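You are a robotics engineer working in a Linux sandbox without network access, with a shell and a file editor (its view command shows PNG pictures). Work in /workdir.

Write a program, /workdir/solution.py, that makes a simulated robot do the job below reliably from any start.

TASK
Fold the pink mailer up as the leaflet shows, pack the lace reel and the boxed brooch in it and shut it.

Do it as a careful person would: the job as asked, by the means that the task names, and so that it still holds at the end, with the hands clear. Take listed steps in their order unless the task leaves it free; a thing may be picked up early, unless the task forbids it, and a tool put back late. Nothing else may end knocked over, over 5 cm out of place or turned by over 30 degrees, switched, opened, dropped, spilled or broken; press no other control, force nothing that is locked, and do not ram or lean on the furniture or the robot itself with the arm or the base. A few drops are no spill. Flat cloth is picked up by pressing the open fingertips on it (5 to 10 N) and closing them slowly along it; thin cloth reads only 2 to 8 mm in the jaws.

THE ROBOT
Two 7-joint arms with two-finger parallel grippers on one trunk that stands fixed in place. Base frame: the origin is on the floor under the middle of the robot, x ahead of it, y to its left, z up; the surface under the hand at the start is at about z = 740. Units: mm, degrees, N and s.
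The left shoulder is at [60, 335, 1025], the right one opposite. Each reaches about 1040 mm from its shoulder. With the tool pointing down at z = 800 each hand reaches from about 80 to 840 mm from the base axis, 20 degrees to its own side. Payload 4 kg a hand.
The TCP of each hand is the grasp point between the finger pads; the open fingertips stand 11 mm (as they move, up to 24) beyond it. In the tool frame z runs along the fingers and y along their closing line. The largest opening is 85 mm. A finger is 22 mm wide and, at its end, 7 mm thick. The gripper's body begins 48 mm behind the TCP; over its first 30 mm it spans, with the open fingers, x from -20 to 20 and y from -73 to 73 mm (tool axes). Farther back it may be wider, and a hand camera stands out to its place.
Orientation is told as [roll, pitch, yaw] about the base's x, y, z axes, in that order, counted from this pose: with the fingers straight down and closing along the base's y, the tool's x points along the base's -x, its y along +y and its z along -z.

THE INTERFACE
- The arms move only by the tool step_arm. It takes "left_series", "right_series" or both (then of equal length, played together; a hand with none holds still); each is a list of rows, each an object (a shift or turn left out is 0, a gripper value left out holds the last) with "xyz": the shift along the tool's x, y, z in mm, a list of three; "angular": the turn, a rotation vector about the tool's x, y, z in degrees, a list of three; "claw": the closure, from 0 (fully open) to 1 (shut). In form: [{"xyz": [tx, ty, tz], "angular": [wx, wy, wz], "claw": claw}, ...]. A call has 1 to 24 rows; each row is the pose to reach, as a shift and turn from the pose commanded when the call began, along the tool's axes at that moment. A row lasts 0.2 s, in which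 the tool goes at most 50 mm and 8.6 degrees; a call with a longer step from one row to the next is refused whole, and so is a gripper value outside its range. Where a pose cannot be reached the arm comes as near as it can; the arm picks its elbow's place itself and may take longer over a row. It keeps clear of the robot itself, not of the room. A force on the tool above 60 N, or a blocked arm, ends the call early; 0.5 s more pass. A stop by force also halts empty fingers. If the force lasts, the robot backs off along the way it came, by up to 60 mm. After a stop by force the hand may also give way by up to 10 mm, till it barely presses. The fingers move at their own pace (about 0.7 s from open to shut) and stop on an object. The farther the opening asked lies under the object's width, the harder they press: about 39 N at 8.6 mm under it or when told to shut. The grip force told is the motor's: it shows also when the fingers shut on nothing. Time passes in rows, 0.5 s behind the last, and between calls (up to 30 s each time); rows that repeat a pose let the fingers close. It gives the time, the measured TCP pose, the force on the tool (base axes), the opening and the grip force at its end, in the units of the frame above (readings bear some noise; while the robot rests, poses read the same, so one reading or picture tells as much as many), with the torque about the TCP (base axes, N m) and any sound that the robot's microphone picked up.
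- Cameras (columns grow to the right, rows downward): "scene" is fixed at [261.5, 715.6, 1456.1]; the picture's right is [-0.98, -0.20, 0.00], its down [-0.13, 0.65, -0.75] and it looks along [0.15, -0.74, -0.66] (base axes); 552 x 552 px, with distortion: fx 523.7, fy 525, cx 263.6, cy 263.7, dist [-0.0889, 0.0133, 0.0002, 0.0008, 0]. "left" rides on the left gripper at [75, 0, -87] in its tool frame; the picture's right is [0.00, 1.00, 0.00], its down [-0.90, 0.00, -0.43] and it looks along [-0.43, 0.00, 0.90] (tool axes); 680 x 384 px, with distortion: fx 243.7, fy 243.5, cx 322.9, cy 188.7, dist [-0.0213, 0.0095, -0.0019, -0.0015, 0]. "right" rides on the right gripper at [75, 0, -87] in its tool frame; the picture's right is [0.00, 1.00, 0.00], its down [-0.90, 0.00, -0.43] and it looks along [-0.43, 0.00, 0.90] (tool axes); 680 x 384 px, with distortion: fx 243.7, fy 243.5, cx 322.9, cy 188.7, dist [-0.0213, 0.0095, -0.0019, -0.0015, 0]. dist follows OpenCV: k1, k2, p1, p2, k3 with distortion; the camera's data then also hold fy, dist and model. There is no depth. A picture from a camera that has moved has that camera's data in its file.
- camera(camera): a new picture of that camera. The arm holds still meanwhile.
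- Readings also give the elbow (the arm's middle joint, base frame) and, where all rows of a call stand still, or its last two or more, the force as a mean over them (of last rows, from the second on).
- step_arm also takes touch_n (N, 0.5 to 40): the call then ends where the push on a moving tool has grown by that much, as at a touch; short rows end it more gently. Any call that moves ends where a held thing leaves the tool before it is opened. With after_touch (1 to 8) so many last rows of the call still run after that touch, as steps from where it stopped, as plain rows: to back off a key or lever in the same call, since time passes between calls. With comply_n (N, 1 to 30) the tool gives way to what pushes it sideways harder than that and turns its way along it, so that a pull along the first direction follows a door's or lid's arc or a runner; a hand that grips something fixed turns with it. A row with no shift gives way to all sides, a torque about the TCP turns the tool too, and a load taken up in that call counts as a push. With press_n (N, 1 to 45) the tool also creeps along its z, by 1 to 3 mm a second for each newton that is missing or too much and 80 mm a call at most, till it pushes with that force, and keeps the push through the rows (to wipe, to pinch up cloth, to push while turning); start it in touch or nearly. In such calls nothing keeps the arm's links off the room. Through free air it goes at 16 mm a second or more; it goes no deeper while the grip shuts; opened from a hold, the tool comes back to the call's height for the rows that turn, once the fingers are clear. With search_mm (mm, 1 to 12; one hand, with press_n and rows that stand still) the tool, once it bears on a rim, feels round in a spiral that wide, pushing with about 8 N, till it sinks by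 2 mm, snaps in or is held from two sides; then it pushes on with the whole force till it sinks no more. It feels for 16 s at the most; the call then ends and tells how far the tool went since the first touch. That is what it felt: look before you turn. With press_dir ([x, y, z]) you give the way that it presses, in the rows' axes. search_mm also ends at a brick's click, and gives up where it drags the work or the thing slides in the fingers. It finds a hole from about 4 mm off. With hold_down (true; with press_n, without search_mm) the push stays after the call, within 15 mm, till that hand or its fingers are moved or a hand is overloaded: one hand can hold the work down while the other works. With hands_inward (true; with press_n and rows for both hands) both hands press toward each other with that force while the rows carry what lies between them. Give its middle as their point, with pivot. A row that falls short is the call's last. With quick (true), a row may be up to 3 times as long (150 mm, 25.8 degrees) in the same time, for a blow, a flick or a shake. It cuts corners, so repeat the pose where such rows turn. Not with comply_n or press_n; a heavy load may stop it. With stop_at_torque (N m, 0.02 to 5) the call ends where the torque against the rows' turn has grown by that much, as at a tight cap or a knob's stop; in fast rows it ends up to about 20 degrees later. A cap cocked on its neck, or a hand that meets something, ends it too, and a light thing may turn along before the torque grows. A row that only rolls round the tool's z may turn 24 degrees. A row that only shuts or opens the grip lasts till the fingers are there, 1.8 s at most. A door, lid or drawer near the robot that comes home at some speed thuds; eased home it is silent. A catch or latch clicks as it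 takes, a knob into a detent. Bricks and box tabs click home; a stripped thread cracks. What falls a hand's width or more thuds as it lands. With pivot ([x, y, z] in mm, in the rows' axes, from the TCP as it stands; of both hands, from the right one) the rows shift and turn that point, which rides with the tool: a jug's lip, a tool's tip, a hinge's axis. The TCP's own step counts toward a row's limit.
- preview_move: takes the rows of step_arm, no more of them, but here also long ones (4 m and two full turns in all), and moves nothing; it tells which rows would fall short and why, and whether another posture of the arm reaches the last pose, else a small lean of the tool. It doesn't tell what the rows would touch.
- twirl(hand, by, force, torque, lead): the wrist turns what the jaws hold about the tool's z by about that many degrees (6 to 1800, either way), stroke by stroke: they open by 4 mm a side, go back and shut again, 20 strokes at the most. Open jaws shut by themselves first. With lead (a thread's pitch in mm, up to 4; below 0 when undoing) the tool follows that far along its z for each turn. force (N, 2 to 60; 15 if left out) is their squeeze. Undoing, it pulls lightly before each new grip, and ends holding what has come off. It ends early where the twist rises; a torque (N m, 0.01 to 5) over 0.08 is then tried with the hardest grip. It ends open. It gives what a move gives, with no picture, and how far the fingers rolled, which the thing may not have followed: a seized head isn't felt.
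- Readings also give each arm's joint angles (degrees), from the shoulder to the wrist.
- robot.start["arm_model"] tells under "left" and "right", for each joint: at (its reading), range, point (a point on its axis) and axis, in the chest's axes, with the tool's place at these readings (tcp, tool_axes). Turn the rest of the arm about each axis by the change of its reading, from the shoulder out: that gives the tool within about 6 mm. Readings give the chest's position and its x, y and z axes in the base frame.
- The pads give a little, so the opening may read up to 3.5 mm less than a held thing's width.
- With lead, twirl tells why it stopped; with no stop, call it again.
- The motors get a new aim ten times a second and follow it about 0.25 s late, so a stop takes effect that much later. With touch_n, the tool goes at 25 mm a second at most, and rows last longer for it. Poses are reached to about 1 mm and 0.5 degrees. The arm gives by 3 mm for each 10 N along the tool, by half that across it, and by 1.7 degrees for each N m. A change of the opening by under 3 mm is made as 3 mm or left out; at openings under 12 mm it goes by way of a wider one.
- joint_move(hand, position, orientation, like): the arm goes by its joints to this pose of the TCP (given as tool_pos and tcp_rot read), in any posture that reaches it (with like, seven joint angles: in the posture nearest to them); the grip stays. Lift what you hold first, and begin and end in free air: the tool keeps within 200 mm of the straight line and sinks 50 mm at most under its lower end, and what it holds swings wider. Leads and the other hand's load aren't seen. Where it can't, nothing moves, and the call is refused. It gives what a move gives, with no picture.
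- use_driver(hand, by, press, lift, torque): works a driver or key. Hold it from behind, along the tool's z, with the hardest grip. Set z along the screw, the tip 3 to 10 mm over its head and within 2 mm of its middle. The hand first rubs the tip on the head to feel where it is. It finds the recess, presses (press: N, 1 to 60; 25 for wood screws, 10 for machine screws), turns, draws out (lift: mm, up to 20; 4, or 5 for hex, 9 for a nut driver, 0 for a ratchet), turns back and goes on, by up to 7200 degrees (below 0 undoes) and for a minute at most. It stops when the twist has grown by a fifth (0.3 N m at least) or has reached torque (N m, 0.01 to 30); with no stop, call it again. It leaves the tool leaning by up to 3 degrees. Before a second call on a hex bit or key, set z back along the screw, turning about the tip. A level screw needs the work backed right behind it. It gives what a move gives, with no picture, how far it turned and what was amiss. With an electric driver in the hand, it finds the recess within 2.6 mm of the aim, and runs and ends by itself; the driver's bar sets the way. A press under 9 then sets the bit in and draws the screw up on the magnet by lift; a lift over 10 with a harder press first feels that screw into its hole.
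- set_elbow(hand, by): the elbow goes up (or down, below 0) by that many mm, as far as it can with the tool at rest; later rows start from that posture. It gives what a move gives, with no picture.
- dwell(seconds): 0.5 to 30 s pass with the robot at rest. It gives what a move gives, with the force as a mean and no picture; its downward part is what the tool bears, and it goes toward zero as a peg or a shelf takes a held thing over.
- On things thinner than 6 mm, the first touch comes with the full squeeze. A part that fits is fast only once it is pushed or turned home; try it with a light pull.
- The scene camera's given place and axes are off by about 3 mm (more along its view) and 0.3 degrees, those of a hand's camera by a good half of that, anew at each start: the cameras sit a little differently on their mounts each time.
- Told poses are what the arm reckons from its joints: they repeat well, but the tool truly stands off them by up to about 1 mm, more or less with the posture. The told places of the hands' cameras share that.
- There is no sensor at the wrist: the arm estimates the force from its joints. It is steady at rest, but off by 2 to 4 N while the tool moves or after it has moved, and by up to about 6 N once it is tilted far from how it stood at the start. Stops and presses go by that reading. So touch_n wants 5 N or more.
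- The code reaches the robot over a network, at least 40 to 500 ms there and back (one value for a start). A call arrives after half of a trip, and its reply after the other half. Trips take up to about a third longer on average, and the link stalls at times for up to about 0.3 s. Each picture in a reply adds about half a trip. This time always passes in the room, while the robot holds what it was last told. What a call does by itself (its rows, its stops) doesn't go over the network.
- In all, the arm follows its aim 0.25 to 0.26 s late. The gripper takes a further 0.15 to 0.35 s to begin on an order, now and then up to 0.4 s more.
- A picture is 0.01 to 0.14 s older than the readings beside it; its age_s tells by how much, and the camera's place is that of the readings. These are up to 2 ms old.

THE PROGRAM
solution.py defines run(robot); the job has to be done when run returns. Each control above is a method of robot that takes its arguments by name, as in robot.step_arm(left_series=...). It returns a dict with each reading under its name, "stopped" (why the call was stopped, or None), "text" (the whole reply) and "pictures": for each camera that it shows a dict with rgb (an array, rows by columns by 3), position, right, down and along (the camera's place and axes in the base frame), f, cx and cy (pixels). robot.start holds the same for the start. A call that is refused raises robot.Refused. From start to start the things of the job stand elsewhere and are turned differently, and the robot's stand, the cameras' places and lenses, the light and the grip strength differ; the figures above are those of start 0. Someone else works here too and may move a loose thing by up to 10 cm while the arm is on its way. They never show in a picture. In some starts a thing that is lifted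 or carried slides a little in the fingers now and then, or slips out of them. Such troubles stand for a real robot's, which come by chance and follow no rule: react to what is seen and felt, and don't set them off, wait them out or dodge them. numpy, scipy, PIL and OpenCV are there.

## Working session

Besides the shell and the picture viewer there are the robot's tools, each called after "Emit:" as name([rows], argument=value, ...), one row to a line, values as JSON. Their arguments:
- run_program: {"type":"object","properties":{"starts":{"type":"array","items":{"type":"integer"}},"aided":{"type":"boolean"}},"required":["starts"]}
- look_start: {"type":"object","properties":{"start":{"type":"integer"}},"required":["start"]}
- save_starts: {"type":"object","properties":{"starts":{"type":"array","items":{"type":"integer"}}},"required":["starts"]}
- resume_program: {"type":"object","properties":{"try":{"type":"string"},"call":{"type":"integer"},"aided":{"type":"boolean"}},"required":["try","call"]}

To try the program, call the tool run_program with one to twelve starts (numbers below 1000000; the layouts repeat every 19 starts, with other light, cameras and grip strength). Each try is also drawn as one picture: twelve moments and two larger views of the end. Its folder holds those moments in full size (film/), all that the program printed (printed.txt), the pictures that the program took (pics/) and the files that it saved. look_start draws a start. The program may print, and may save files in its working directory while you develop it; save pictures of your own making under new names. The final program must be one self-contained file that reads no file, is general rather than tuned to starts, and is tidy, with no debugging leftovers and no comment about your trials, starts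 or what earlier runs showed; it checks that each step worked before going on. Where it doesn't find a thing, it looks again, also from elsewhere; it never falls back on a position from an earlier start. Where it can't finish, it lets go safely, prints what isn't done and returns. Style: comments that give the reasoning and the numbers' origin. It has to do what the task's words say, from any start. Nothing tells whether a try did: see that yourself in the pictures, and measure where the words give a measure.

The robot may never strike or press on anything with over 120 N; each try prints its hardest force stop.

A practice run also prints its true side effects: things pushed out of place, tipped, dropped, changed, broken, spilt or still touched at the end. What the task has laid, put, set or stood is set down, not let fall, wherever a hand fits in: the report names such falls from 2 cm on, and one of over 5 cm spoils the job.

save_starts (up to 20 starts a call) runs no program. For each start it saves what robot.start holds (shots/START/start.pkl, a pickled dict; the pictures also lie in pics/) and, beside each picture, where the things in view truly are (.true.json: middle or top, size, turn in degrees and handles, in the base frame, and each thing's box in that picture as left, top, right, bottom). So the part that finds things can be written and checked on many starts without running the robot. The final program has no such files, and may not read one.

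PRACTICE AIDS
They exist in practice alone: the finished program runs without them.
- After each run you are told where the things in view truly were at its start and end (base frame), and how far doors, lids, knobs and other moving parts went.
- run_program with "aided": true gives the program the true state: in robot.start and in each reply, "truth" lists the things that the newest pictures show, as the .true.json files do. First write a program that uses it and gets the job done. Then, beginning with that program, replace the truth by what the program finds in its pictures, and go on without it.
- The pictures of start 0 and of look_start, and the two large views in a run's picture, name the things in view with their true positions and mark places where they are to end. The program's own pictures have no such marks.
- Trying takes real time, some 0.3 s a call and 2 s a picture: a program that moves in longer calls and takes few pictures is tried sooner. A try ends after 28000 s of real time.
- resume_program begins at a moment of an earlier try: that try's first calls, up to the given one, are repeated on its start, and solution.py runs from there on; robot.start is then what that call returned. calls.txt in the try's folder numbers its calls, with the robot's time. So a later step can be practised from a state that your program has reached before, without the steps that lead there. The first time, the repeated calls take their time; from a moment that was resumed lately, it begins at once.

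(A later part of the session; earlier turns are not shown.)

```bash
cd /workdir && dev/L
```

```text
/workdir/runs/056_start7
53 t106 swing_flap:897 r F-2,0,1 e3 g0 [453 -112 0 t0] bw=90 fw=90 lfe=-40 rbe=162 rfe=-40  
54 t107 swing_flap:900 l F0,0,19 e6 g3 r F-2,0,1 e0 g0    
55 t109 swing_flap:901 r F-1,0,-1 e1 g0 [454 -112 0 t0] rbe=87  
56 t113 swing_flap:897 r F-3,2,1 e1 g0 [455 -110 0 t0] fw=80 rbe=94 rfe=160  
57 t114 swing_flap:900 l F3,0,20 e6 g3 r F-4,2,1 e1 g0    
58 t116 swing_flap:901 r F-1,0,1 e1 g0 [457 -112 1 t0] rbe=87 rfe=86  
59 t121 fold_ears:921 r F-2,1,0 e0 g0 [456 -112 0 t0] fw=90 lfe=-37  
   sight [-0.4  2.5  0.4] +- [0.4 0.5 0.1] n169 rbe 81(87) rfe 84(86)
61 t123 raise_side:944 l F2,0,4 e3 g3 r F-2,1,1 e1 g0 [454 -109 0 t8] low=3 lwt=4  
62 t124 raise_side:945 r F-2,1,1 e1 g0    
63 t125 raise_side:946 l F0,4,12 e5 g3 [456 -111 0 t1] lwt=1 riw=4 row=10 rwt=5  
64 t126 raise_side:947 l F-1,5,20 e5 g3 z40.1 [456 -111 0 t0] low=1  
65 t130 raise_side:948 r F-2,0,2 e1 g0 [455 -111 -1 t0] rbe=90 rfe=90 riw=10 row=90 rwt=87  
66 t133 raise_side:951 r F-1,2,0 e1 g0  riw=2 rwt=42  
   sight [-1.1  1.7  0.6] +- [0.3 2.1 0.2] n79 row 43(90) rwt 42(42) riw 1(2)
68 t137 roll_side:972 r F-1,0,2 e1 g50  row=45  
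69 t139 roll_side:973 r F0,-1,0 e1 g50  riw=4 row=90 rwt=59  
70 t141 roll_side:974 r F1,-3,3 e3 g32  riw=50 rwt=99  
71 t143 roll_side:975 r F2,-3,6 e4 g9 [456 -112 0 t0] fw=88 riw=109 rwt=71  
72 t145 roll_side:977 r F0,0,-2 e1 g30  riw=102 rwt=77  
73 t146 roll_side:979 r F1,1,-1 e0 g0    
74 t148 roll_side:980 r F0,1,14 e6 g0 z89.2  riw=85 rwt=95 HEARD click 
75 t149 roll_side:983 r F2,1,1 e6 g0 J[-24  60 -89 123  80  76  81]     
76 t153 change_hands:994 r F0,1,1 e1 g35    
77 t155 change_hands:995 r F3,3,2 e1 g3 [455 -112 -1 t0]   
78 t156 change_hands:1000 r F1,1,18 e2 g3 z58.3    
79 t157 change_hands:1001 l F1,-2,2 e4 g30  fw=90  
80 t159 change_hands:1002 l F2,0,2 e1 g0    
   sight [-1.4  0.6  0. ] +- [0.9 0.5 0.3] n110 lfe -35(-37)
82 t163 swing_flap:897 l F-1,1,2 e1 g0 [454 -111 0 t0] lbe=161  
83 t164 swing_flap:900 l F-1,0,2 e1 g0 r F0,1,20 e5 g3    
84 t166 swing_flap:901 l F2,-2,0 e1 g0  lbe=86  
85 t170 swing_flap:897 l F3,1,3 e0 g0 [457 -114 -1 t1] lbe=90 lfe=166  
86 t171 swing_flap:900 l F3,1,3 e1 g0 r F0,-5,20 e6 g3    
87 t173 swing_flap:901 l F2,-2,0 e1 g0 [456 -114 -1 t0] lbe=86 lfe=90  
88 t175 fold_ears:921 l F1,0,2 e1 g0    
   sight [ 0.2  1.  -0. ] +- [0.7 0.5 0.3] n118 lbe 82(86) lfe 84(90)
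90 t178 raise_side:944 l F2,-3,2 e1 g0 r F0,-1,4 e3 g3 [455 -117 -1 t9]   
91 t178 raise_side:945 l F0,0,1 e1 g0    
92 t180 raise_side:946 r F-3,-4,16 e5 g3 [456 -114 -1 t0] liw=5 low=10 lwt=5  
93 t181 raise_side:947 r F-3,-5,20 e5 g3 z57.7    
94 t185 raise_side:948 l F1,-2,3 e2 g0  lbe=89 liw=9 low=89 lwt=88  
95 t187 raise_side:951 l F0,-1,3 e1 g0  liw=2 lwt=42  
   sight [-0.5  3.8 -0.1] +- [1.5 1.8 0.7] n47 low 45(89) lwt 44(42) liw -0(2)
97 t190 roll_side:972 l F2,0,0 e0 g50 [456 -113 -1 t0] low=44  
98 t192 roll_side:973 l F1,0,1 e0 g50  low=90 lwt=57  
99 t194 roll_side:974 l F1,-1,2 e2 g34  liw=50 lwt=99  
100 t196 roll_side:975 l F0,-3,6 e3 g9 [457 -112 -1 t0] liw=110 lwt=70  
101 t198 roll_side:977 l F1,-1,1 e1 g30 [457 -111 -1 t0] liw=103 lwt=76  
102 t199 roll_side:979 l F0,2,1 e1 g0    
103 t201 roll_side:980 l F-1,2,13 e4 g0 z91.0  liw=88 lwt=91 HEARD click 
104 t202 roll_side:983 l F-1,0,0 e8 g0 J[ 55  35   7  98  12  38 123]     
105 t203 let_go_of_bo:1008 r F-1,0,0 e3 g35 [457 -112 -1 t0]   
106 t207 let_go_of_bo:1009 l F2,-2,1 e1 g0 r F0,1,0 e0 g0    
   sight [-0.8  1.6  0.2] +- [0.2 0.3 0.2] n228 l 1(0) low 88(90) row 88(90)
109 t211 pick_up:1078 l F-1,0,2 e0 g85    
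   fit round 0.81 [450. 215.   0.] [450.0, 214.0, 749.0]
111 t212 pick_up:1078 l F-1,0,2 e0 g85    
   fit round 0.69 [450. 215.   0.] [450.0, 214.0, 749.0]
113 t213 pick_up:1084 l F1,0,1 e1 g85    
114 t214 pick_up:1085 l F2,2,-1 e1 g85    
115 t217 pick_up:1086 l F1,2,-1 e1 g54    
116 t220 pack:1109 l F-1,2,1 e1 g54    
117 t221 pack:1112 l F1,1,0 e1 g54    
118 t222 pack:1118 l F1,2,0 e1 g63    
119 t224 pack:1119 l F0,1,2 e1 g85    
   fit round 0.91 [474.2 -80.4   0. ] [474.0, -82.0, 752.0]
121 t226 pack:1122 l F2,1,0 e1 g85    
    lace reel true [16.5 30.3 12. ] 70.0 0 seen [17.6 30.2  0. ] 0.0
    boxed brooch true [  63.8 -328.9    9. ] 169.0 0 seen [  63.3 -329.8    0. ] -11.0
122 t229 pick_up:1078 r F0,1,0 e1 g85    
   fit square 0.84 [ 515. -441.  -11.] [515.0, -442.0, 749.0]
124 t230 pick_up:1078 r F2,-1,1 e2 g85    
   fit square 0.69 [ 516. -441.  -11.] [515.0, -442.0, 749.0]
126 t231 pick_up:1084 r F3,-1,0 e1 g85    
127 t233 pick_up:1085 r F0,0,0 e2 g85    
128 t235 pick_up:1086 r F0,0,0 e1 g54    
129 t238 pack:1109 r F1,-1,0 e1 g54    
130 t239 pack:1112 r F1,-1,0 e1 g54    
131 t241 pack:1118 r F1,-1,1 e0 g63    
132 t243 pack:1119 r F-1,-1,0 e0 g85    
   fit square 0.92 [ 448.2 -143.4   -1. ] [448.0, -144.0, 752.0]
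134 t244 pack:1122 r F-1,0,0 e2 g85    
    lace reel true [16.5 30.3 12. ] 70.0 0 seen [17.6 30.2  0. ] 0.0
    boxed brooch true [ -8.4 -32.2  12. ] 180.0 0 seen [ -7.6 -33.1   0. ] -1.0
135 t248 hold_lid:1139 l F0,-2,2 e1 g0 r F-1,1,0 e1 g0    
   sight [-1.1  1.3 -0. ] +- [0.2 0.3 0.2] n238 l 1(0)
138 t250 hold_lid:1145 r F-3,1,1 e1 g36    
139 t252 hold_lid:1146 r F-3,0,1 e0 g3 [456 -111 -1 t0]   
140 t253 hold_lid:1150 r F-3,1,15 e1 g3 z119.3    
141 t255 hold_wing:1160 l F2,-1,1 e0 g0    
142 t257 swing_flap:897 l F2,1,1 e0 g0 [455 -112 -1 t0] llw=138  
143 t259 swing_flap:901 l F2,-2,0 e0 g0  llw=70  
144 t262 hold_wing:1162 l F2,1,1 e1 g50  llw=121  
145 t264 hold_wing:1163 l F0,-4,2 e1 g6 [456 -111 -2 t0] llw=172  
146 t265 hold_wing:1168 l F-1,-1,15 e2 g6 z130.5 [456 -111 -2 t1]   
147 t266 fold_wing:1175 r F-2,0,1 e3 g30    
148 t267 fold_wing:1176 r F-3,2,1 e0 g30    
149 t270 swing_flap:897 r F-3,2,-1 e2 g0 [455 -110 -3 t2] l=2 rlw=166  
150 t272 swing_flap:900 l F1,-2,16 e5 g6 r F-2,2,-2 e1 g0    
151 t275 swing_flap:901 r F-2,1,-1 e0 g0 [455 -110 -3 t1] rlw=91  
152 t276 fold_wing:1179 r F0,0,1 e1 g0    
   sight [-0.2  1.8  0.4] +- [0.4 0.4 0.4] n171 rlw 96(91)
154 t280 shut_lid:1203 r F2,-1,6 e3 g0 [451 -107 -6 t1] tf=88  
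155 t287 shut_lid:1207 l F2,-2,9 e1 g6 r F-4,1,2 e1 g0 [457 -109 -3 t0] l=48 tf=104  
156 t289 shut_lid:1209 l F10,-4,25 e8 g7 r F-7,1,8 e4 g0 [460 -108 -1 t0] fw=85 l=58 tf=99  
157 t291 shut_lid:1210 r F2,-1,19 e10 g0 [458 -109 -2 t1] fw=83 l=60 riw=89 rwt=90 tf=96  
158 t292 shut_lid:1211 l F1,-1,3 e5 g16 [458 -109 -2 t0] llw=148  
159 t294 shut_lid:1212 l F2,0,1 e1 g16  llw=103  
160 t295 shut_lid:1213 r F-2,0,3 e40 g0 [455 -109 -2 t0] fw=89 lwt=88 riw=91 rwt=88 tf=58  STOP stopped in row 4 (right hand): the force on the tool passed its limit at 64 N (t
aceback (most recent call last):
    if getattr(job, name)(): break
       ~~~~~~~~~~~~~~~~~~^^
    arms.move({guide: [on_lid(78), on_lid(88)]}, mm=10)
    return self.play(rows, **options)
           ~~~~~~~~~^^^^^^^^^^^^^^^^^
    raise Failed('a move was stopped: ' + stopped)
<run_path>.Failed: a move was stopped: stopped in row 4 (right hand): the force on the tool passed its limit at 64 N (the readings are from after the stop); the commanded pose is now the mea
```

```bash
cd /workdir && ls && wc -l src/*.py
```

```text
dev
pics
runs
shots
solution.py
src
start0
v
  175 src/p1_geom.py
  289 src/p2_vision.py
  131 src/p3_arms.py
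  165 src/p4_job.py
  244 src/p5_fold.py
  220 src/p6_pack.py
   50 src/p7_run.py
 1274 total
```

```bash
cd /workdir && cat src/p1_geom.py src/p3_arms.py
```

```text
import re

import cv2
import numpy as np
from scipy.spatial.transform import Rotation

# ---------------------------------------------------------------------------------------------
# Geometry. Units are mm, degrees, N and s. A side s is +1 for the left and -1 for the right.
# ---------------------------------------------------------------------------------------------

LEFT, RIGHT = 1, -1
HAND = {LEFT: 'left', RIGHT: 'right'}
TABLE_Z = 740.0
DOWN = np.diag([-1.0, 1.0, -1.0])  # the tool's axes with the fingers straight down
TIP = 24.0                         # the shut fingertips stand this far beyond the TCP
# Corners of the shut fingertips from their middle: 22 x 14 at the end, 22 x 26 from 6 mm back.
TIP_CORNERS = np.array([(i * 11, j * y, z) for i in (1, -1) for j in (1, -1)
                        for y, z in ((7, 0), (13, -6))], float)


def vec(*a):
    return np.array(a, float)


def sin(a):
    return np.sin(np.radians(a))


def cos(a):
    return np.cos(np.radians(a))


def wrap(a, period=360.0):
    return (a + period / 2) % period - period / 2


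def rx(a):
    return np.array([[1, 0, 0], [0, cos(a), -sin(a)], [0, sin(a), cos(a)]])


def ry(a):
    return np.array([[cos(a), 0, sin(a)], [0, 1, 0], [-sin(a), 0, cos(a)]])


def rz(a):
    return np.array([[cos(a), -sin(a), 0], [sin(a), cos(a), 0], [0, 0, 1]])


def from_side(s, rise, roll=0, swing=0):
    """Tool axes of a hand that comes from its own side and points `rise` below the level.

    With roll 0 the camera is on top and the jaws close along x; with roll 90 the camera is
    toward the robot. A swing above 0 turns the fingers toward the robot.
    """
    axes = rz(swing) @ rx(-rise) @ ry(-roll) @ np.array([[0, 1, 0], [0, 0, 1], [1, 0, 0.0]])
    mirror = np.diag([1.0, -1.0, 1.0])
    return axes if s == RIGHT else mirror @ axes @ mirror


def tip_reach(gap):
    """How far the fingertips stand beyond the TCP: they swing on links, 24 mm shut to 11 open."""
    return TIP - 30.3 * (0.997 - np.sqrt(1 - ((gap / 2 + 4.5) / 57.15) ** 2))


def wrist_room(s, waypoint):
    """Distance of the wrist's centre (309.5 mm behind the TCP) from the shoulder. The elbow's
    range keeps it between 243 and 735 mm."""
    return np.linalg.norm(waypoint[0] - 309.5 * waypoint[1][:, 2] - vec(60, s * 335, 1025))


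class Frame:
    """A place on the table with a heading. The mailer's has its origin under the middle of the
    base panel and its x toward the lid."""

    def __init__(self, x, y, yaw):
        self.x, self.y, self.yaw = float(x), float(y), float(yaw)
        self.origin, self.axes = vec(x, y, TABLE_Z), rz(yaw)

    def point(self, p):
        return self.origin + np.asarray(p, float) @ self.axes.T

    def local(self, p):
        return (np.asarray(p, float) - self.origin) @ self.axes

    def tip(self, p, axes, gap=0, at=(0, 0, TIP)):
        """Waypoint (TCP, tool axes, opening) that puts the tool's point `at` on this frame's p."""
        axes = self.axes @ axes
        return self.point(p) - axes @ vec(*at), axes, gap

    def touch(self, p, normal, axes, off=0.0):
        """Waypoint with the shut fingertips' middle abreast of p, and their nearest corner `off`
        in front of the plane through p with this normal."""
        normal = vec(*normal)
        return self.tip(vec(*p) + normal * (off + np.max(-(TIP_CORNERS @ axes.T) @ normal)), axes)

    def shifted(self, x, y, yaw=0):
        return Frame(*self.point((x, y, 0))[:2], self.yaw + yaw)

    def offset(self, other):
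        """Distance and difference of heading to another frame."""
        return np.hypot(self.x - other.x, self.y - other.y), abs(wrap(self.yaw - other.yaw))


# ---------------------------------------------------------------------------------------------
# The mailer's pattern, measured on rectified pictures of the flat blank.
# ---------------------------------------------------------------------------------------------

CARD = 2.8        # thickness; the creases lie at half of it
END_X = 51.6      # creases of the front and the back wall
SIDE_Y = 83.2     # creases of the side walls
EAR_Y = 79.8      # creases of the ears
WING_Y = 72.0     # creases of the lid's wings
RIM = 63.2        # height of the lid's crease once the back wall stands
LID = 99.4        # from the lid's crease to the tuck flap's


def make_pattern():
    """name -> (parent, point on the crease, crease axis, outline on the flat blank)."""
    def strip(x0, x1, y):
        return [(x0, -y), (x1, -y), (x1, y), (x0, y)]

    ear = [(54.5, EAR_Y), (112, EAR_Y), (111, 103.5), (96.5, 128), (58.5, 128), (54.5, 124)]
    wing = [(116.5, WING_Y), (121, 90), (131, 105), (143, 117), (157, 127), (187, 127), (206, WING_Y)]
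    tuck = [(214.2, 69), (255, 69), (266, 64), (270.4, 53)]
    pattern = {
        'base': (None, None, None, strip(-END_X, END_X, SIDE_Y)),
        'front': ('base', (-END_X, 0), (0, 1), strip(-113.5, -END_X, EAR_Y)),
        'back': ('base', (END_X, 0), (0, -1), strip(END_X, 114.8, EAR_Y)),
        'lid': ('back', (114.8, 0), (0, -1), strip(114.8, 214.2, WING_Y)),
        'tuck': ('lid', (214.2, 0), (0, -1), tuck + [(x, -y) for x, y in tuck[::-1]]),
    }
    for s in HAND:
        for name, parent, crease, outline in (
                ('back ear', 'back', EAR_Y, ear),
                ('front ear', 'front', EAR_Y, [(-x, y) for x, y in ear]),
                ('wing', 'lid', WING_Y, wing),
                ('outer', 'base', SIDE_Y, [(-53, SIDE_Y), (53, SIDE_Y), (53, 146.3), (-53, 146.3)]),
                ('top', ('outer', s), 146.3, [(-49, 146.3), (49, 146.3), (49, 153), (-49, 153)]),
                ('inner', ('top', s), 153, [(-48.5, 153), (48.5, 153), (46, 214.5), (-46, 214.5)])):
            pattern[name, s] = (parent, (0, s * crease), (s, 0), [(x, s * y) for x, y in outline])
    return pattern


PATTERN = make_pattern()


def fold(angles):
    """name -> (rotation, shift) from the flat blank to the mailer's frame at these crease angles."""
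    placed = {'base': (np.eye(3), vec(0, 0, CARD / 2))}
    for name, (parent, point, axis, _) in PATTERN.items():
        if parent is not None:
            turn, shift = placed[parent]
            angle = angles.get(name, 0.0)
            bend, point = rx(axis[0] * angle) @ ry(axis[1] * angle), vec(*point, 0)
            placed[name] = (turn @ bend, shift + turn @ (point - bend @ point))
    return placed


def along_outline(outline, step):
    """Points round a polygon, about `step` apart, corners included."""
    corners = np.array(outline, float)
    return np.vstack([np.linspace(a, b, int(np.linalg.norm(b - a) / step) + 1, endpoint=False)
                      for a, b in zip(corners, np.roll(corners, -1, 0))])


# The rims of both faces of each panel, which is all that a silhouette can be made of.
RIMS = [(name, np.c_[points, np.full(len(points), z)])
        for name, points in ((n, along_outline(p[3], 4.0)) for n, p in PATTERN.items())
        for z in (CARD / 2, -CARD / 2)]


def rim_points(frame, angles):
    placed = fold(angles)
    return frame.point(np.vstack([p @ placed[n][0].T + placed[n][1] for n, p in RIMS]))


# ---------------------------------------------------------------------------------------------
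# Arms
# ---------------------------------------------------------------------------------------------

class Failed(Exception):
    """A step didn't work and can't be put right."""


class Slipped(Exception):
    """The thing being carried has left the jaws."""


class Arms:
    """Moves by absolute waypoints (TCP, tool axes, opening); a None in one keeps the last value."""

    def __init__(self, robot):
        self.robot, self.now = robot, robot.start
        self.aim = {s: self.pose(s) for s in HAND}  # the commanded poses, which rows count from
        self.strained = set()  # hands whose commanded pose is only estimated, after a push
        self.mounts = {s: np.zeros(6) for s in HAND}
        self.clicks = 0

    def pose(self, s):
        turn = Rotation.from_euler('xyz', self.now[HAND[s] + '_tcp_rot'], degrees=True)
        return vec(*self.now[HAND[s] + '_tool_pos']), turn.as_matrix() @ DOWN

    def force(self, s):
        return vec(*self.now[HAND[s] + '_force'])

    def gap(self, s):
        return self.now[HAND[s] + '_finger_gap']

    def load(self, s):
        return np.linalg.norm(self.force(s))

    def miss(self, s):
        return np.linalg.norm(self.pose(s)[0] - self.aim[s][0])

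    def settle(self, s):
        """In free air, and after a stop, the measured pose is the commanded one."""
        self.aim[s] = self.pose(s)
        self.strained.discard(s)

    def note(self, reply):
        self.now = reply
        self.clicks += str(reply.get('heard', '')).count('click')

    def view(self, s):
        return View(self.robot.camera(camera=HAND[s])['pictures'][HAND[s]], self.mounts[s])

    def wait(self, seconds):
        self.note(self.robot.dwell(seconds=seconds))

    def grip(self, s, gap):
        """In a call of its own, so that the fingers are there before the arm goes on."""
        self.move({s: [(None, None, gap)] * 2})

    def release(self, s, gap):
        """Open, and end a push, so that the hand doesn't dive when it comes free."""
        self.move({s: [(*self.pose(s), gap)] * 3})

    def press(self, s, newtons, rows=3, hold=True, turn=np.eye(3)):
        """Bear straight down; with hold the push stays while the other hand works."""
        position, axes = self.aim[s]
        self.play({s: [(position, turn @ axes, None)] * rows}, press_n=newtons, hold_down=hold,
                  press_dir=(axes.T @ vec(0, 0, -1)).tolist())
        self.settle(s)
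        self.strained.add(s)
        if hold:  # the arm gives 3 mm for 10 N
            self.aim[s] = self.aim[s][0] - 0.3 * self.force(s) * (0.5, 0.5, 1), turn @ axes

    def move(self, paths, mm=45, deg=8.4, **options):
        """Play each hand's waypoints together, leg by leg, at most mm and deg to a row of 0.2 s.
        Returns False if a touch ended the move."""
        rows = {s: [] for s in paths}
        last = dict(self.aim)
        for k in range(max(map(len, paths.values()))):
            legs, count = {}, 1
            for s, path in paths.items():
                position, axes, gap = path[min(k, len(path) - 1)]
                position = last[s][0] if position is None else position
                axes = last[s][1] if axes is None else axes
                shift, turn = position - last[s][0], Rotation.from_matrix(last[s][1].T @ axes).as_rotvec()
                legs[s], last[s] = (*last[s], shift, turn, gap), (position, axes)
                size = max(np.linalg.norm(shift) / mm, np.degrees(np.linalg.norm(turn)) / deg)
                count = max(count, int(np.ceil(size - 1e-6)))
            for s, (position, axes, shift, turn, gap) in legs.items():
                rows[s] += [(position + f * shift, axes @ Rotation.from_rotvec(f * turn).as_matrix(), gap)
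                            for f in np.arange(1, count + 1) / count]
        return self.play(rows, **options)

    def play(self, rows, carrying=False, **options):
        for first in range(0, max(map(len, rows.values())), 24):
            series = {}
            for s, path in rows.items():
                origin, start = self.aim[s]
                series[HAND[s] + '_series'] = [
                    {'xyz': ((position - origin) @ start).tolist(),
                     'angular': Rotation.from_matrix(start.T @ axes).as_rotvec(degrees=True).tolist(),
                     **({} if gap is None else {'claw': float(np.clip(1 - gap / 85, 0, 1))})}
                    for position, axes, gap in path[first:first + 24]]
                self.aim[s] = path[first:first + 24][-1][:2]
            self.note(self.robot.step_arm(**series, **options))
            stopped = self.now['stopped']
            if stopped:
                for s in rows:
                    self.settle(s)
                if 'held thing' in stopped and carrying:
                    raise Slipped
                if 'held thing' in stopped:  # only a flap that has passed between the jaws
                    row = re.search(r'row (\d+)', stopped)
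                    first += int(row.group(1)) - 1 if row else 0
                    return self.move({s: path[first:] for s, path in rows.items()}, **options)
                if 'touch_n' in options:
                    return False
                raise Failed('a move was stopped: ' + stopped)
            for s in rows:
                if self.load(s) < 6 and self.miss(s) > 25 and 'press_n' not in options:
                    raise Failed('a hand did not get where it was sent')
                if self.load(s) < 6 and s in self.strained:
                    self.settle(s)
        return True

    def take_posture(self, s, waypoint, joints):
        position, axes, _ = waypoint
        turn = Rotation.from_matrix(axes @ DOWN.T).as_euler('xyz', degrees=True)
        self.note(self.robot.joint_move(hand=HAND[s], position=position.tolist(),
                                        orientation=turn.tolist(), like=list(joints)))
        self.settle(s)
```

```bash
cd /workdir && cat src/p4_job.py src/p7_run.py
```

```text
# ---------------------------------------------------------------------------------------------
# The job
#
# A crease gives at about 0.16 N m and springs back to 0.52 (at once) or 0.59 (held for a few
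# seconds) of the angle that it was bent to; friction lets it rest up to 14 degrees below that.
# So flaps that have to stay square by themselves are bent to 160 or 170 degrees. The mailer weighs
# next to nothing: one hand always holds it down while the other folds.
# ---------------------------------------------------------------------------------------------

UP = (0, 0, 1)
POSTURE = (-10, 22, -42, 85, 18, 80, 144)  # the elbow up and outside; the arms mirror each other
PIVOT = 45         # x of the centre of the smallest circle round the blank (radius 235)
OVERHANG_X = 84    # base's middle behind the table's edge: the front wall overhangs by 30 mm
ROOM = (258, 705)  # wanted range of wrist_room
SURVEY = ((400, 200), (520, 330), (340, 300), (560, 150))  # x and y of the posts to search from
ITEM_NAME = {'round': 'lace reel', 'square': 'boxed brooch'}
# Where the things are set down in the box. The wings hang down to |y| = 60, and the jaws round the
# brooch need room beside the reel, so they hold it in front of its middle. Both sink inward by 3 mm.
SLOT = {'round': (16, 33), 'square': (-8, 36)}
GRIP_X = {'round': 0, 'square': -11}
# The open hand's outermost points from the TCP: fingertips, links, camera and the block behind it.
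HAND_CORNERS = np.array([(0, y * s, z) for s in HAND for y, z in ((50, 10), (73, -25), (73, -60))]
                        + [(70, 0, -85), (102, 0, -100), (-55, 0, -100)], float)


class Job:
    def __init__(self, robot):
        self.arms = Arms(robot)
        self.start_views = [View(picture) for picture in robot.start['pictures'].values()]
        self.frame = None      # the mailer's place
        self.angles = {}       # its creases, as last seen or expected
        self.edge = None       # the table's near edge
        self.items = {}        # shape -> Frame
        self.lifter = RIGHT    # the hand that lifts the front edge; the other one holds
        self.closer = LEFT     # the hand that swings the lid

    # -- Looking --------------------------------------------------------------------------------

    def sight(self, sides, free=None):
        """Update the mailer's place and the free creases from these hands' cameras."""
        seen = Sighting([self.arms.view(s) for s in sides], self.frame, self.angles, free)
        if seen.support < 40:
            raise Failed('the mailer is not seen where it should be')
        self.frame, self.angles = seen.frame, seen.angles
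        return seen

    def survey(self):
        """Find the blank, the table's edge and the two things."""
        arms = self.arms
        views, blank = list(self.start_views), None
        for x, y in SURVEY:
            # Pitched back, the cameras look almost straight down and see the edge too.
            posts = {s: (vec(x, s * y, 1030), ry(18) @ DOWN, 85) for s in HAND}
            flipped = [s for s in HAND if arms.now[HAND[s] + '_joint angles'][6] < 0]
            arms.move({s: [(vec(x, arms.pose(s)[0][1], 1030), None, 85) if s in flipped else posts[s]] for s in HAND})
            for s in flipped:  # from that posture the last joint would run into its stop
                arms.take_posture(s, posts[s], POSTURE)
            above = [arms.view(s) for s in HAND]
            views += above
            blank = find_blank(above) or find_blank(views)
            self.edge = find_table_edge(above) if self.edge is None else self.edge
            self.items = {**self.items, **find_items(above)}
            if len(self.items) < 2:
                self.items = {**find_items(self.start_views), **self.items}
            if blank and self.edge is not None and len(self.items) == 2:
                self.frame = Sighting(above, blank, {}).frame
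                return True
        raise Failed('the blank, the table edge, the reel or the brooch was not found')

    # -- Bringing the blank to the table's edge ---------------------------------------------------

    @staticmethod
    def corner(frame, sx, sy, clearance, z):
        """Waypoint with the upright fingertips in the notch between an ear and a side wall."""
        axes = frame.axes.T @ DOWN
        half = (TIP_CORNERS[::2] @ axes.T).max(0)
        return frame.tip((sx * (53 + half[0] + clearance), sy * (128 + half[1] + clearance), z), axes)

    def plan_stroke(self, goal):
        """(corners by side, frames to pass) of the stroke that turns the blank nearest to the goal.

        Two fingers in opposite notches cage the blank. It is first slid to where it can turn
        clear of the things and with both fingers over the table, and then turned."""
        yaw = wrap(self.frame.yaw - goal.yaw)
        # The blank's circle and half a thing's diagonal make 275 mm.
        places = [place for place in (Frame(np.polyval(self.edge, goal.y) + 160, goal.y + y, goal.yaw) for y in (0, 35, -35))
                  if place.y == goal.y or all(place.offset(item)[0] > 275 for item in self.items.values())]

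        def between(a, b):
            count = int(max(a.offset(b)[0] / 22, a.offset(b)[1] / 6)) + 1
            return [Frame(a.x + f * (b.x - a.x), a.y + f * (b.y - a.y), a.yaw + f * wrap(b.yaw - a.yaw))
                    .shifted(-PIVOT, 0) for f in np.arange(1, count + 1) / count]

        def possible(corners, frames):
            for frame in frames:
                at = {s: self.corner(frame, *corners[s], 1.5, 0) for s in HAND}
                if at[LEFT][0][1] - at[RIGHT][0][1] < 70 or not all(  # the arms must not cross
                        ROOM[0] < wrist_room(s, at[s]) < ROOM[1]
                        and at[s][0][0] > np.polyval(self.edge, at[s][0][1]) + 8 for s in HAND):
                    return False
            return True

        start = self.frame.shifted(PIVOT, 0)
        for left in np.linspace(0, yaw, int(abs(yaw) / 3) + 2)[:-1]:
            for place in places:
                via = place.shifted(0, 0, yaw) if abs(yaw) > 12 else start
                end = place.shifted(0, 0, left) if left else goal.shifted(PIVOT, 0)
                frames = between(start, via) + between(via, end)
                for sx, sy in ((-self.lifter, 1), (self.lifter, 1), (1, -1), (-1, -1)):
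                    corners = {LEFT: (sx, sy), RIGHT: (-sx, -sy)}
                    if possible(corners, [self.frame] + frames):
                        return corners, frames
        raise Failed('the hands cannot reach round the blank')

    def sight_blank(self):
        """Look at the flat blank with both cameras, and search for it if it has been moved."""
        views = {s: self.arms.view(s) for s in HAND}
        both = list(views.values())
        guesses = [self.frame] + [frame for frame in [find_blank(both)] if frame]
        seen = max((Sighting(both, frame, {}) for frame in guesses), key=lambda seen: seen.support)
        if seen.support < 150:
            self.survey()
        else:
            self.frame = seen.frame
        return views

    def place_blank(self):
        """Slide the blank between the two things, with its front wall over the table's edge:
        card this thin can't be got hold of on the bare top."""
        arms = self.arms
        ys = np.arange(-200, 201, 2.0)
        room = np.min([np.abs(ys - item.y) for item in self.items.values()], 0)
        y = ys[np.argmax(np.minimum(room, 320) - 0.2 * np.abs(ys))]
        self.lifter = RIGHT if y > 0 else LEFT  # the far hand, which has room for its wrist
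        # The blank trails the fingers by about 5 mm.
        goal = Frame(np.polyval(self.edge, y) + OVERHANG_X, y, -np.degrees(np.arctan(self.edge[0])))
        for _ in range(8):
            corners, frames = self.plan_stroke(goal.shifted(-3, 0))
            before = self.frame
            arms.move({s: [self.corner(before, *corners[s], 9, 110)] for s in HAND})
            self.sight_blank()
            if self.frame.offset(before)[0] > 15 or self.frame.offset(before)[1] > 6:
                continue
            corners, frames = self.plan_stroke(goal.shifted(-3, 0))
            stops = [(self.frame, 9, 60), (self.frame, 9, 8), (self.frame, 9, -0.5), (self.frame, 5, -0.5),
                     (self.frame, 1.5, -0.5), *[(frame, 1.5, -0.5) for frame in frames],
                     (frames[-1], 1.5, -0.5), (frames[-1], 9, 0), (frames[-1], 9, 30), (frames[-1], 9, 120)]
            arms.move({s: [self.corner(f, *corners[s], clearance, z) for f, clearance, z in stops] for s in HAND})
            self.frame = frames[-1]
            views = self.sight_blank()
            x, y, _ = goal.local(self.frame.origin)
            if abs(x) < 8 and abs(y) < 15 and self.frame.offset(goal)[1] < 5:
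                return self.calibrate_cameras(views)
        raise Failed('the blank could not be brought to the table edge')

    def calibrate_cameras(self, views):
        """The folds need the mailer's place to about 1.5 mm; a camera's mount alone is off by more."""
        arms = self.arms
        arms.move({s: [self.frame.tip((20, s * 170, 130), from_side(s, 50))] for s in HAND})
        mounts, frame, support = calibrate({s: [views[s], arms.view(s)] for s in HAND}, self.frame)
        if support < 400:
            raise Failed('the blank is not seen well enough')
        arms.mounts, self.frame = mounts, frame
        return True

    def pack_reel(self):
        return self.pack('round')

    def pack_brooch(self):
        return self.pack('square')

    def first_ears(self):
        return self.fold_ears(-self.lifter)

    def first_raise(self):
        return self.raise_side(-self.lifter)

    def first_roll(self):
        return self.roll_side(-self.lifter)

    def second_ears(self):
        return self.fold_ears(self.lifter)

    def second_raise(self):
        return self.raise_side(self.lifter)

    def second_roll(self):
        return self.roll_side(self.lifter)


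# (step, tries, what it does). A step tells whether it worked and can be begun again if it didn't.
STEPS = (
    (Job.survey, 1, 'find the blank and the two things'),
    (Job.place_blank, 1, 'bring the blank to the edge of the table'),
    (Job.crease_back, 3, 'crease the back wall'),
    (Job.fold_front, 3, 'fold the front wall up'),
    (Job.hold_back_wall, 3, 'fold the back wall up'),
    (Job.move_in, 1, 'move the mailer from the edge'),
    (Job.first_ears, 3, 'fold the first ears in'),
    (Job.first_raise, 3, 'raise the first side wall'),
    (Job.first_roll, 3, 'roll the first side wall over'),
    (Job.change_hands, 3, 'change hands'),
    (Job.second_ears, 3, 'fold the other ears in'),
    (Job.second_raise, 3, 'raise the other side wall'),
    (Job.second_roll, 3, 'roll the other side wall over'),
    (Job.let_go_of_box, 1, 'check the box'),
    (Job.pack_reel, 6, 'pack the lace reel'),
    (Job.pack_brooch, 6, 'pack the boxed brooch'),
    (Job.hold_lid, 3, 'take the lid'),
    (Job.hold_wing, 3, 'fold the first wing'),
    (Job.fold_wing, 3, 'fold the other wing'),
    (Job.shut_lid, 1, 'shut the lid'),
    (Job.clear_hands, 1, 'clear the hands'),
)
```

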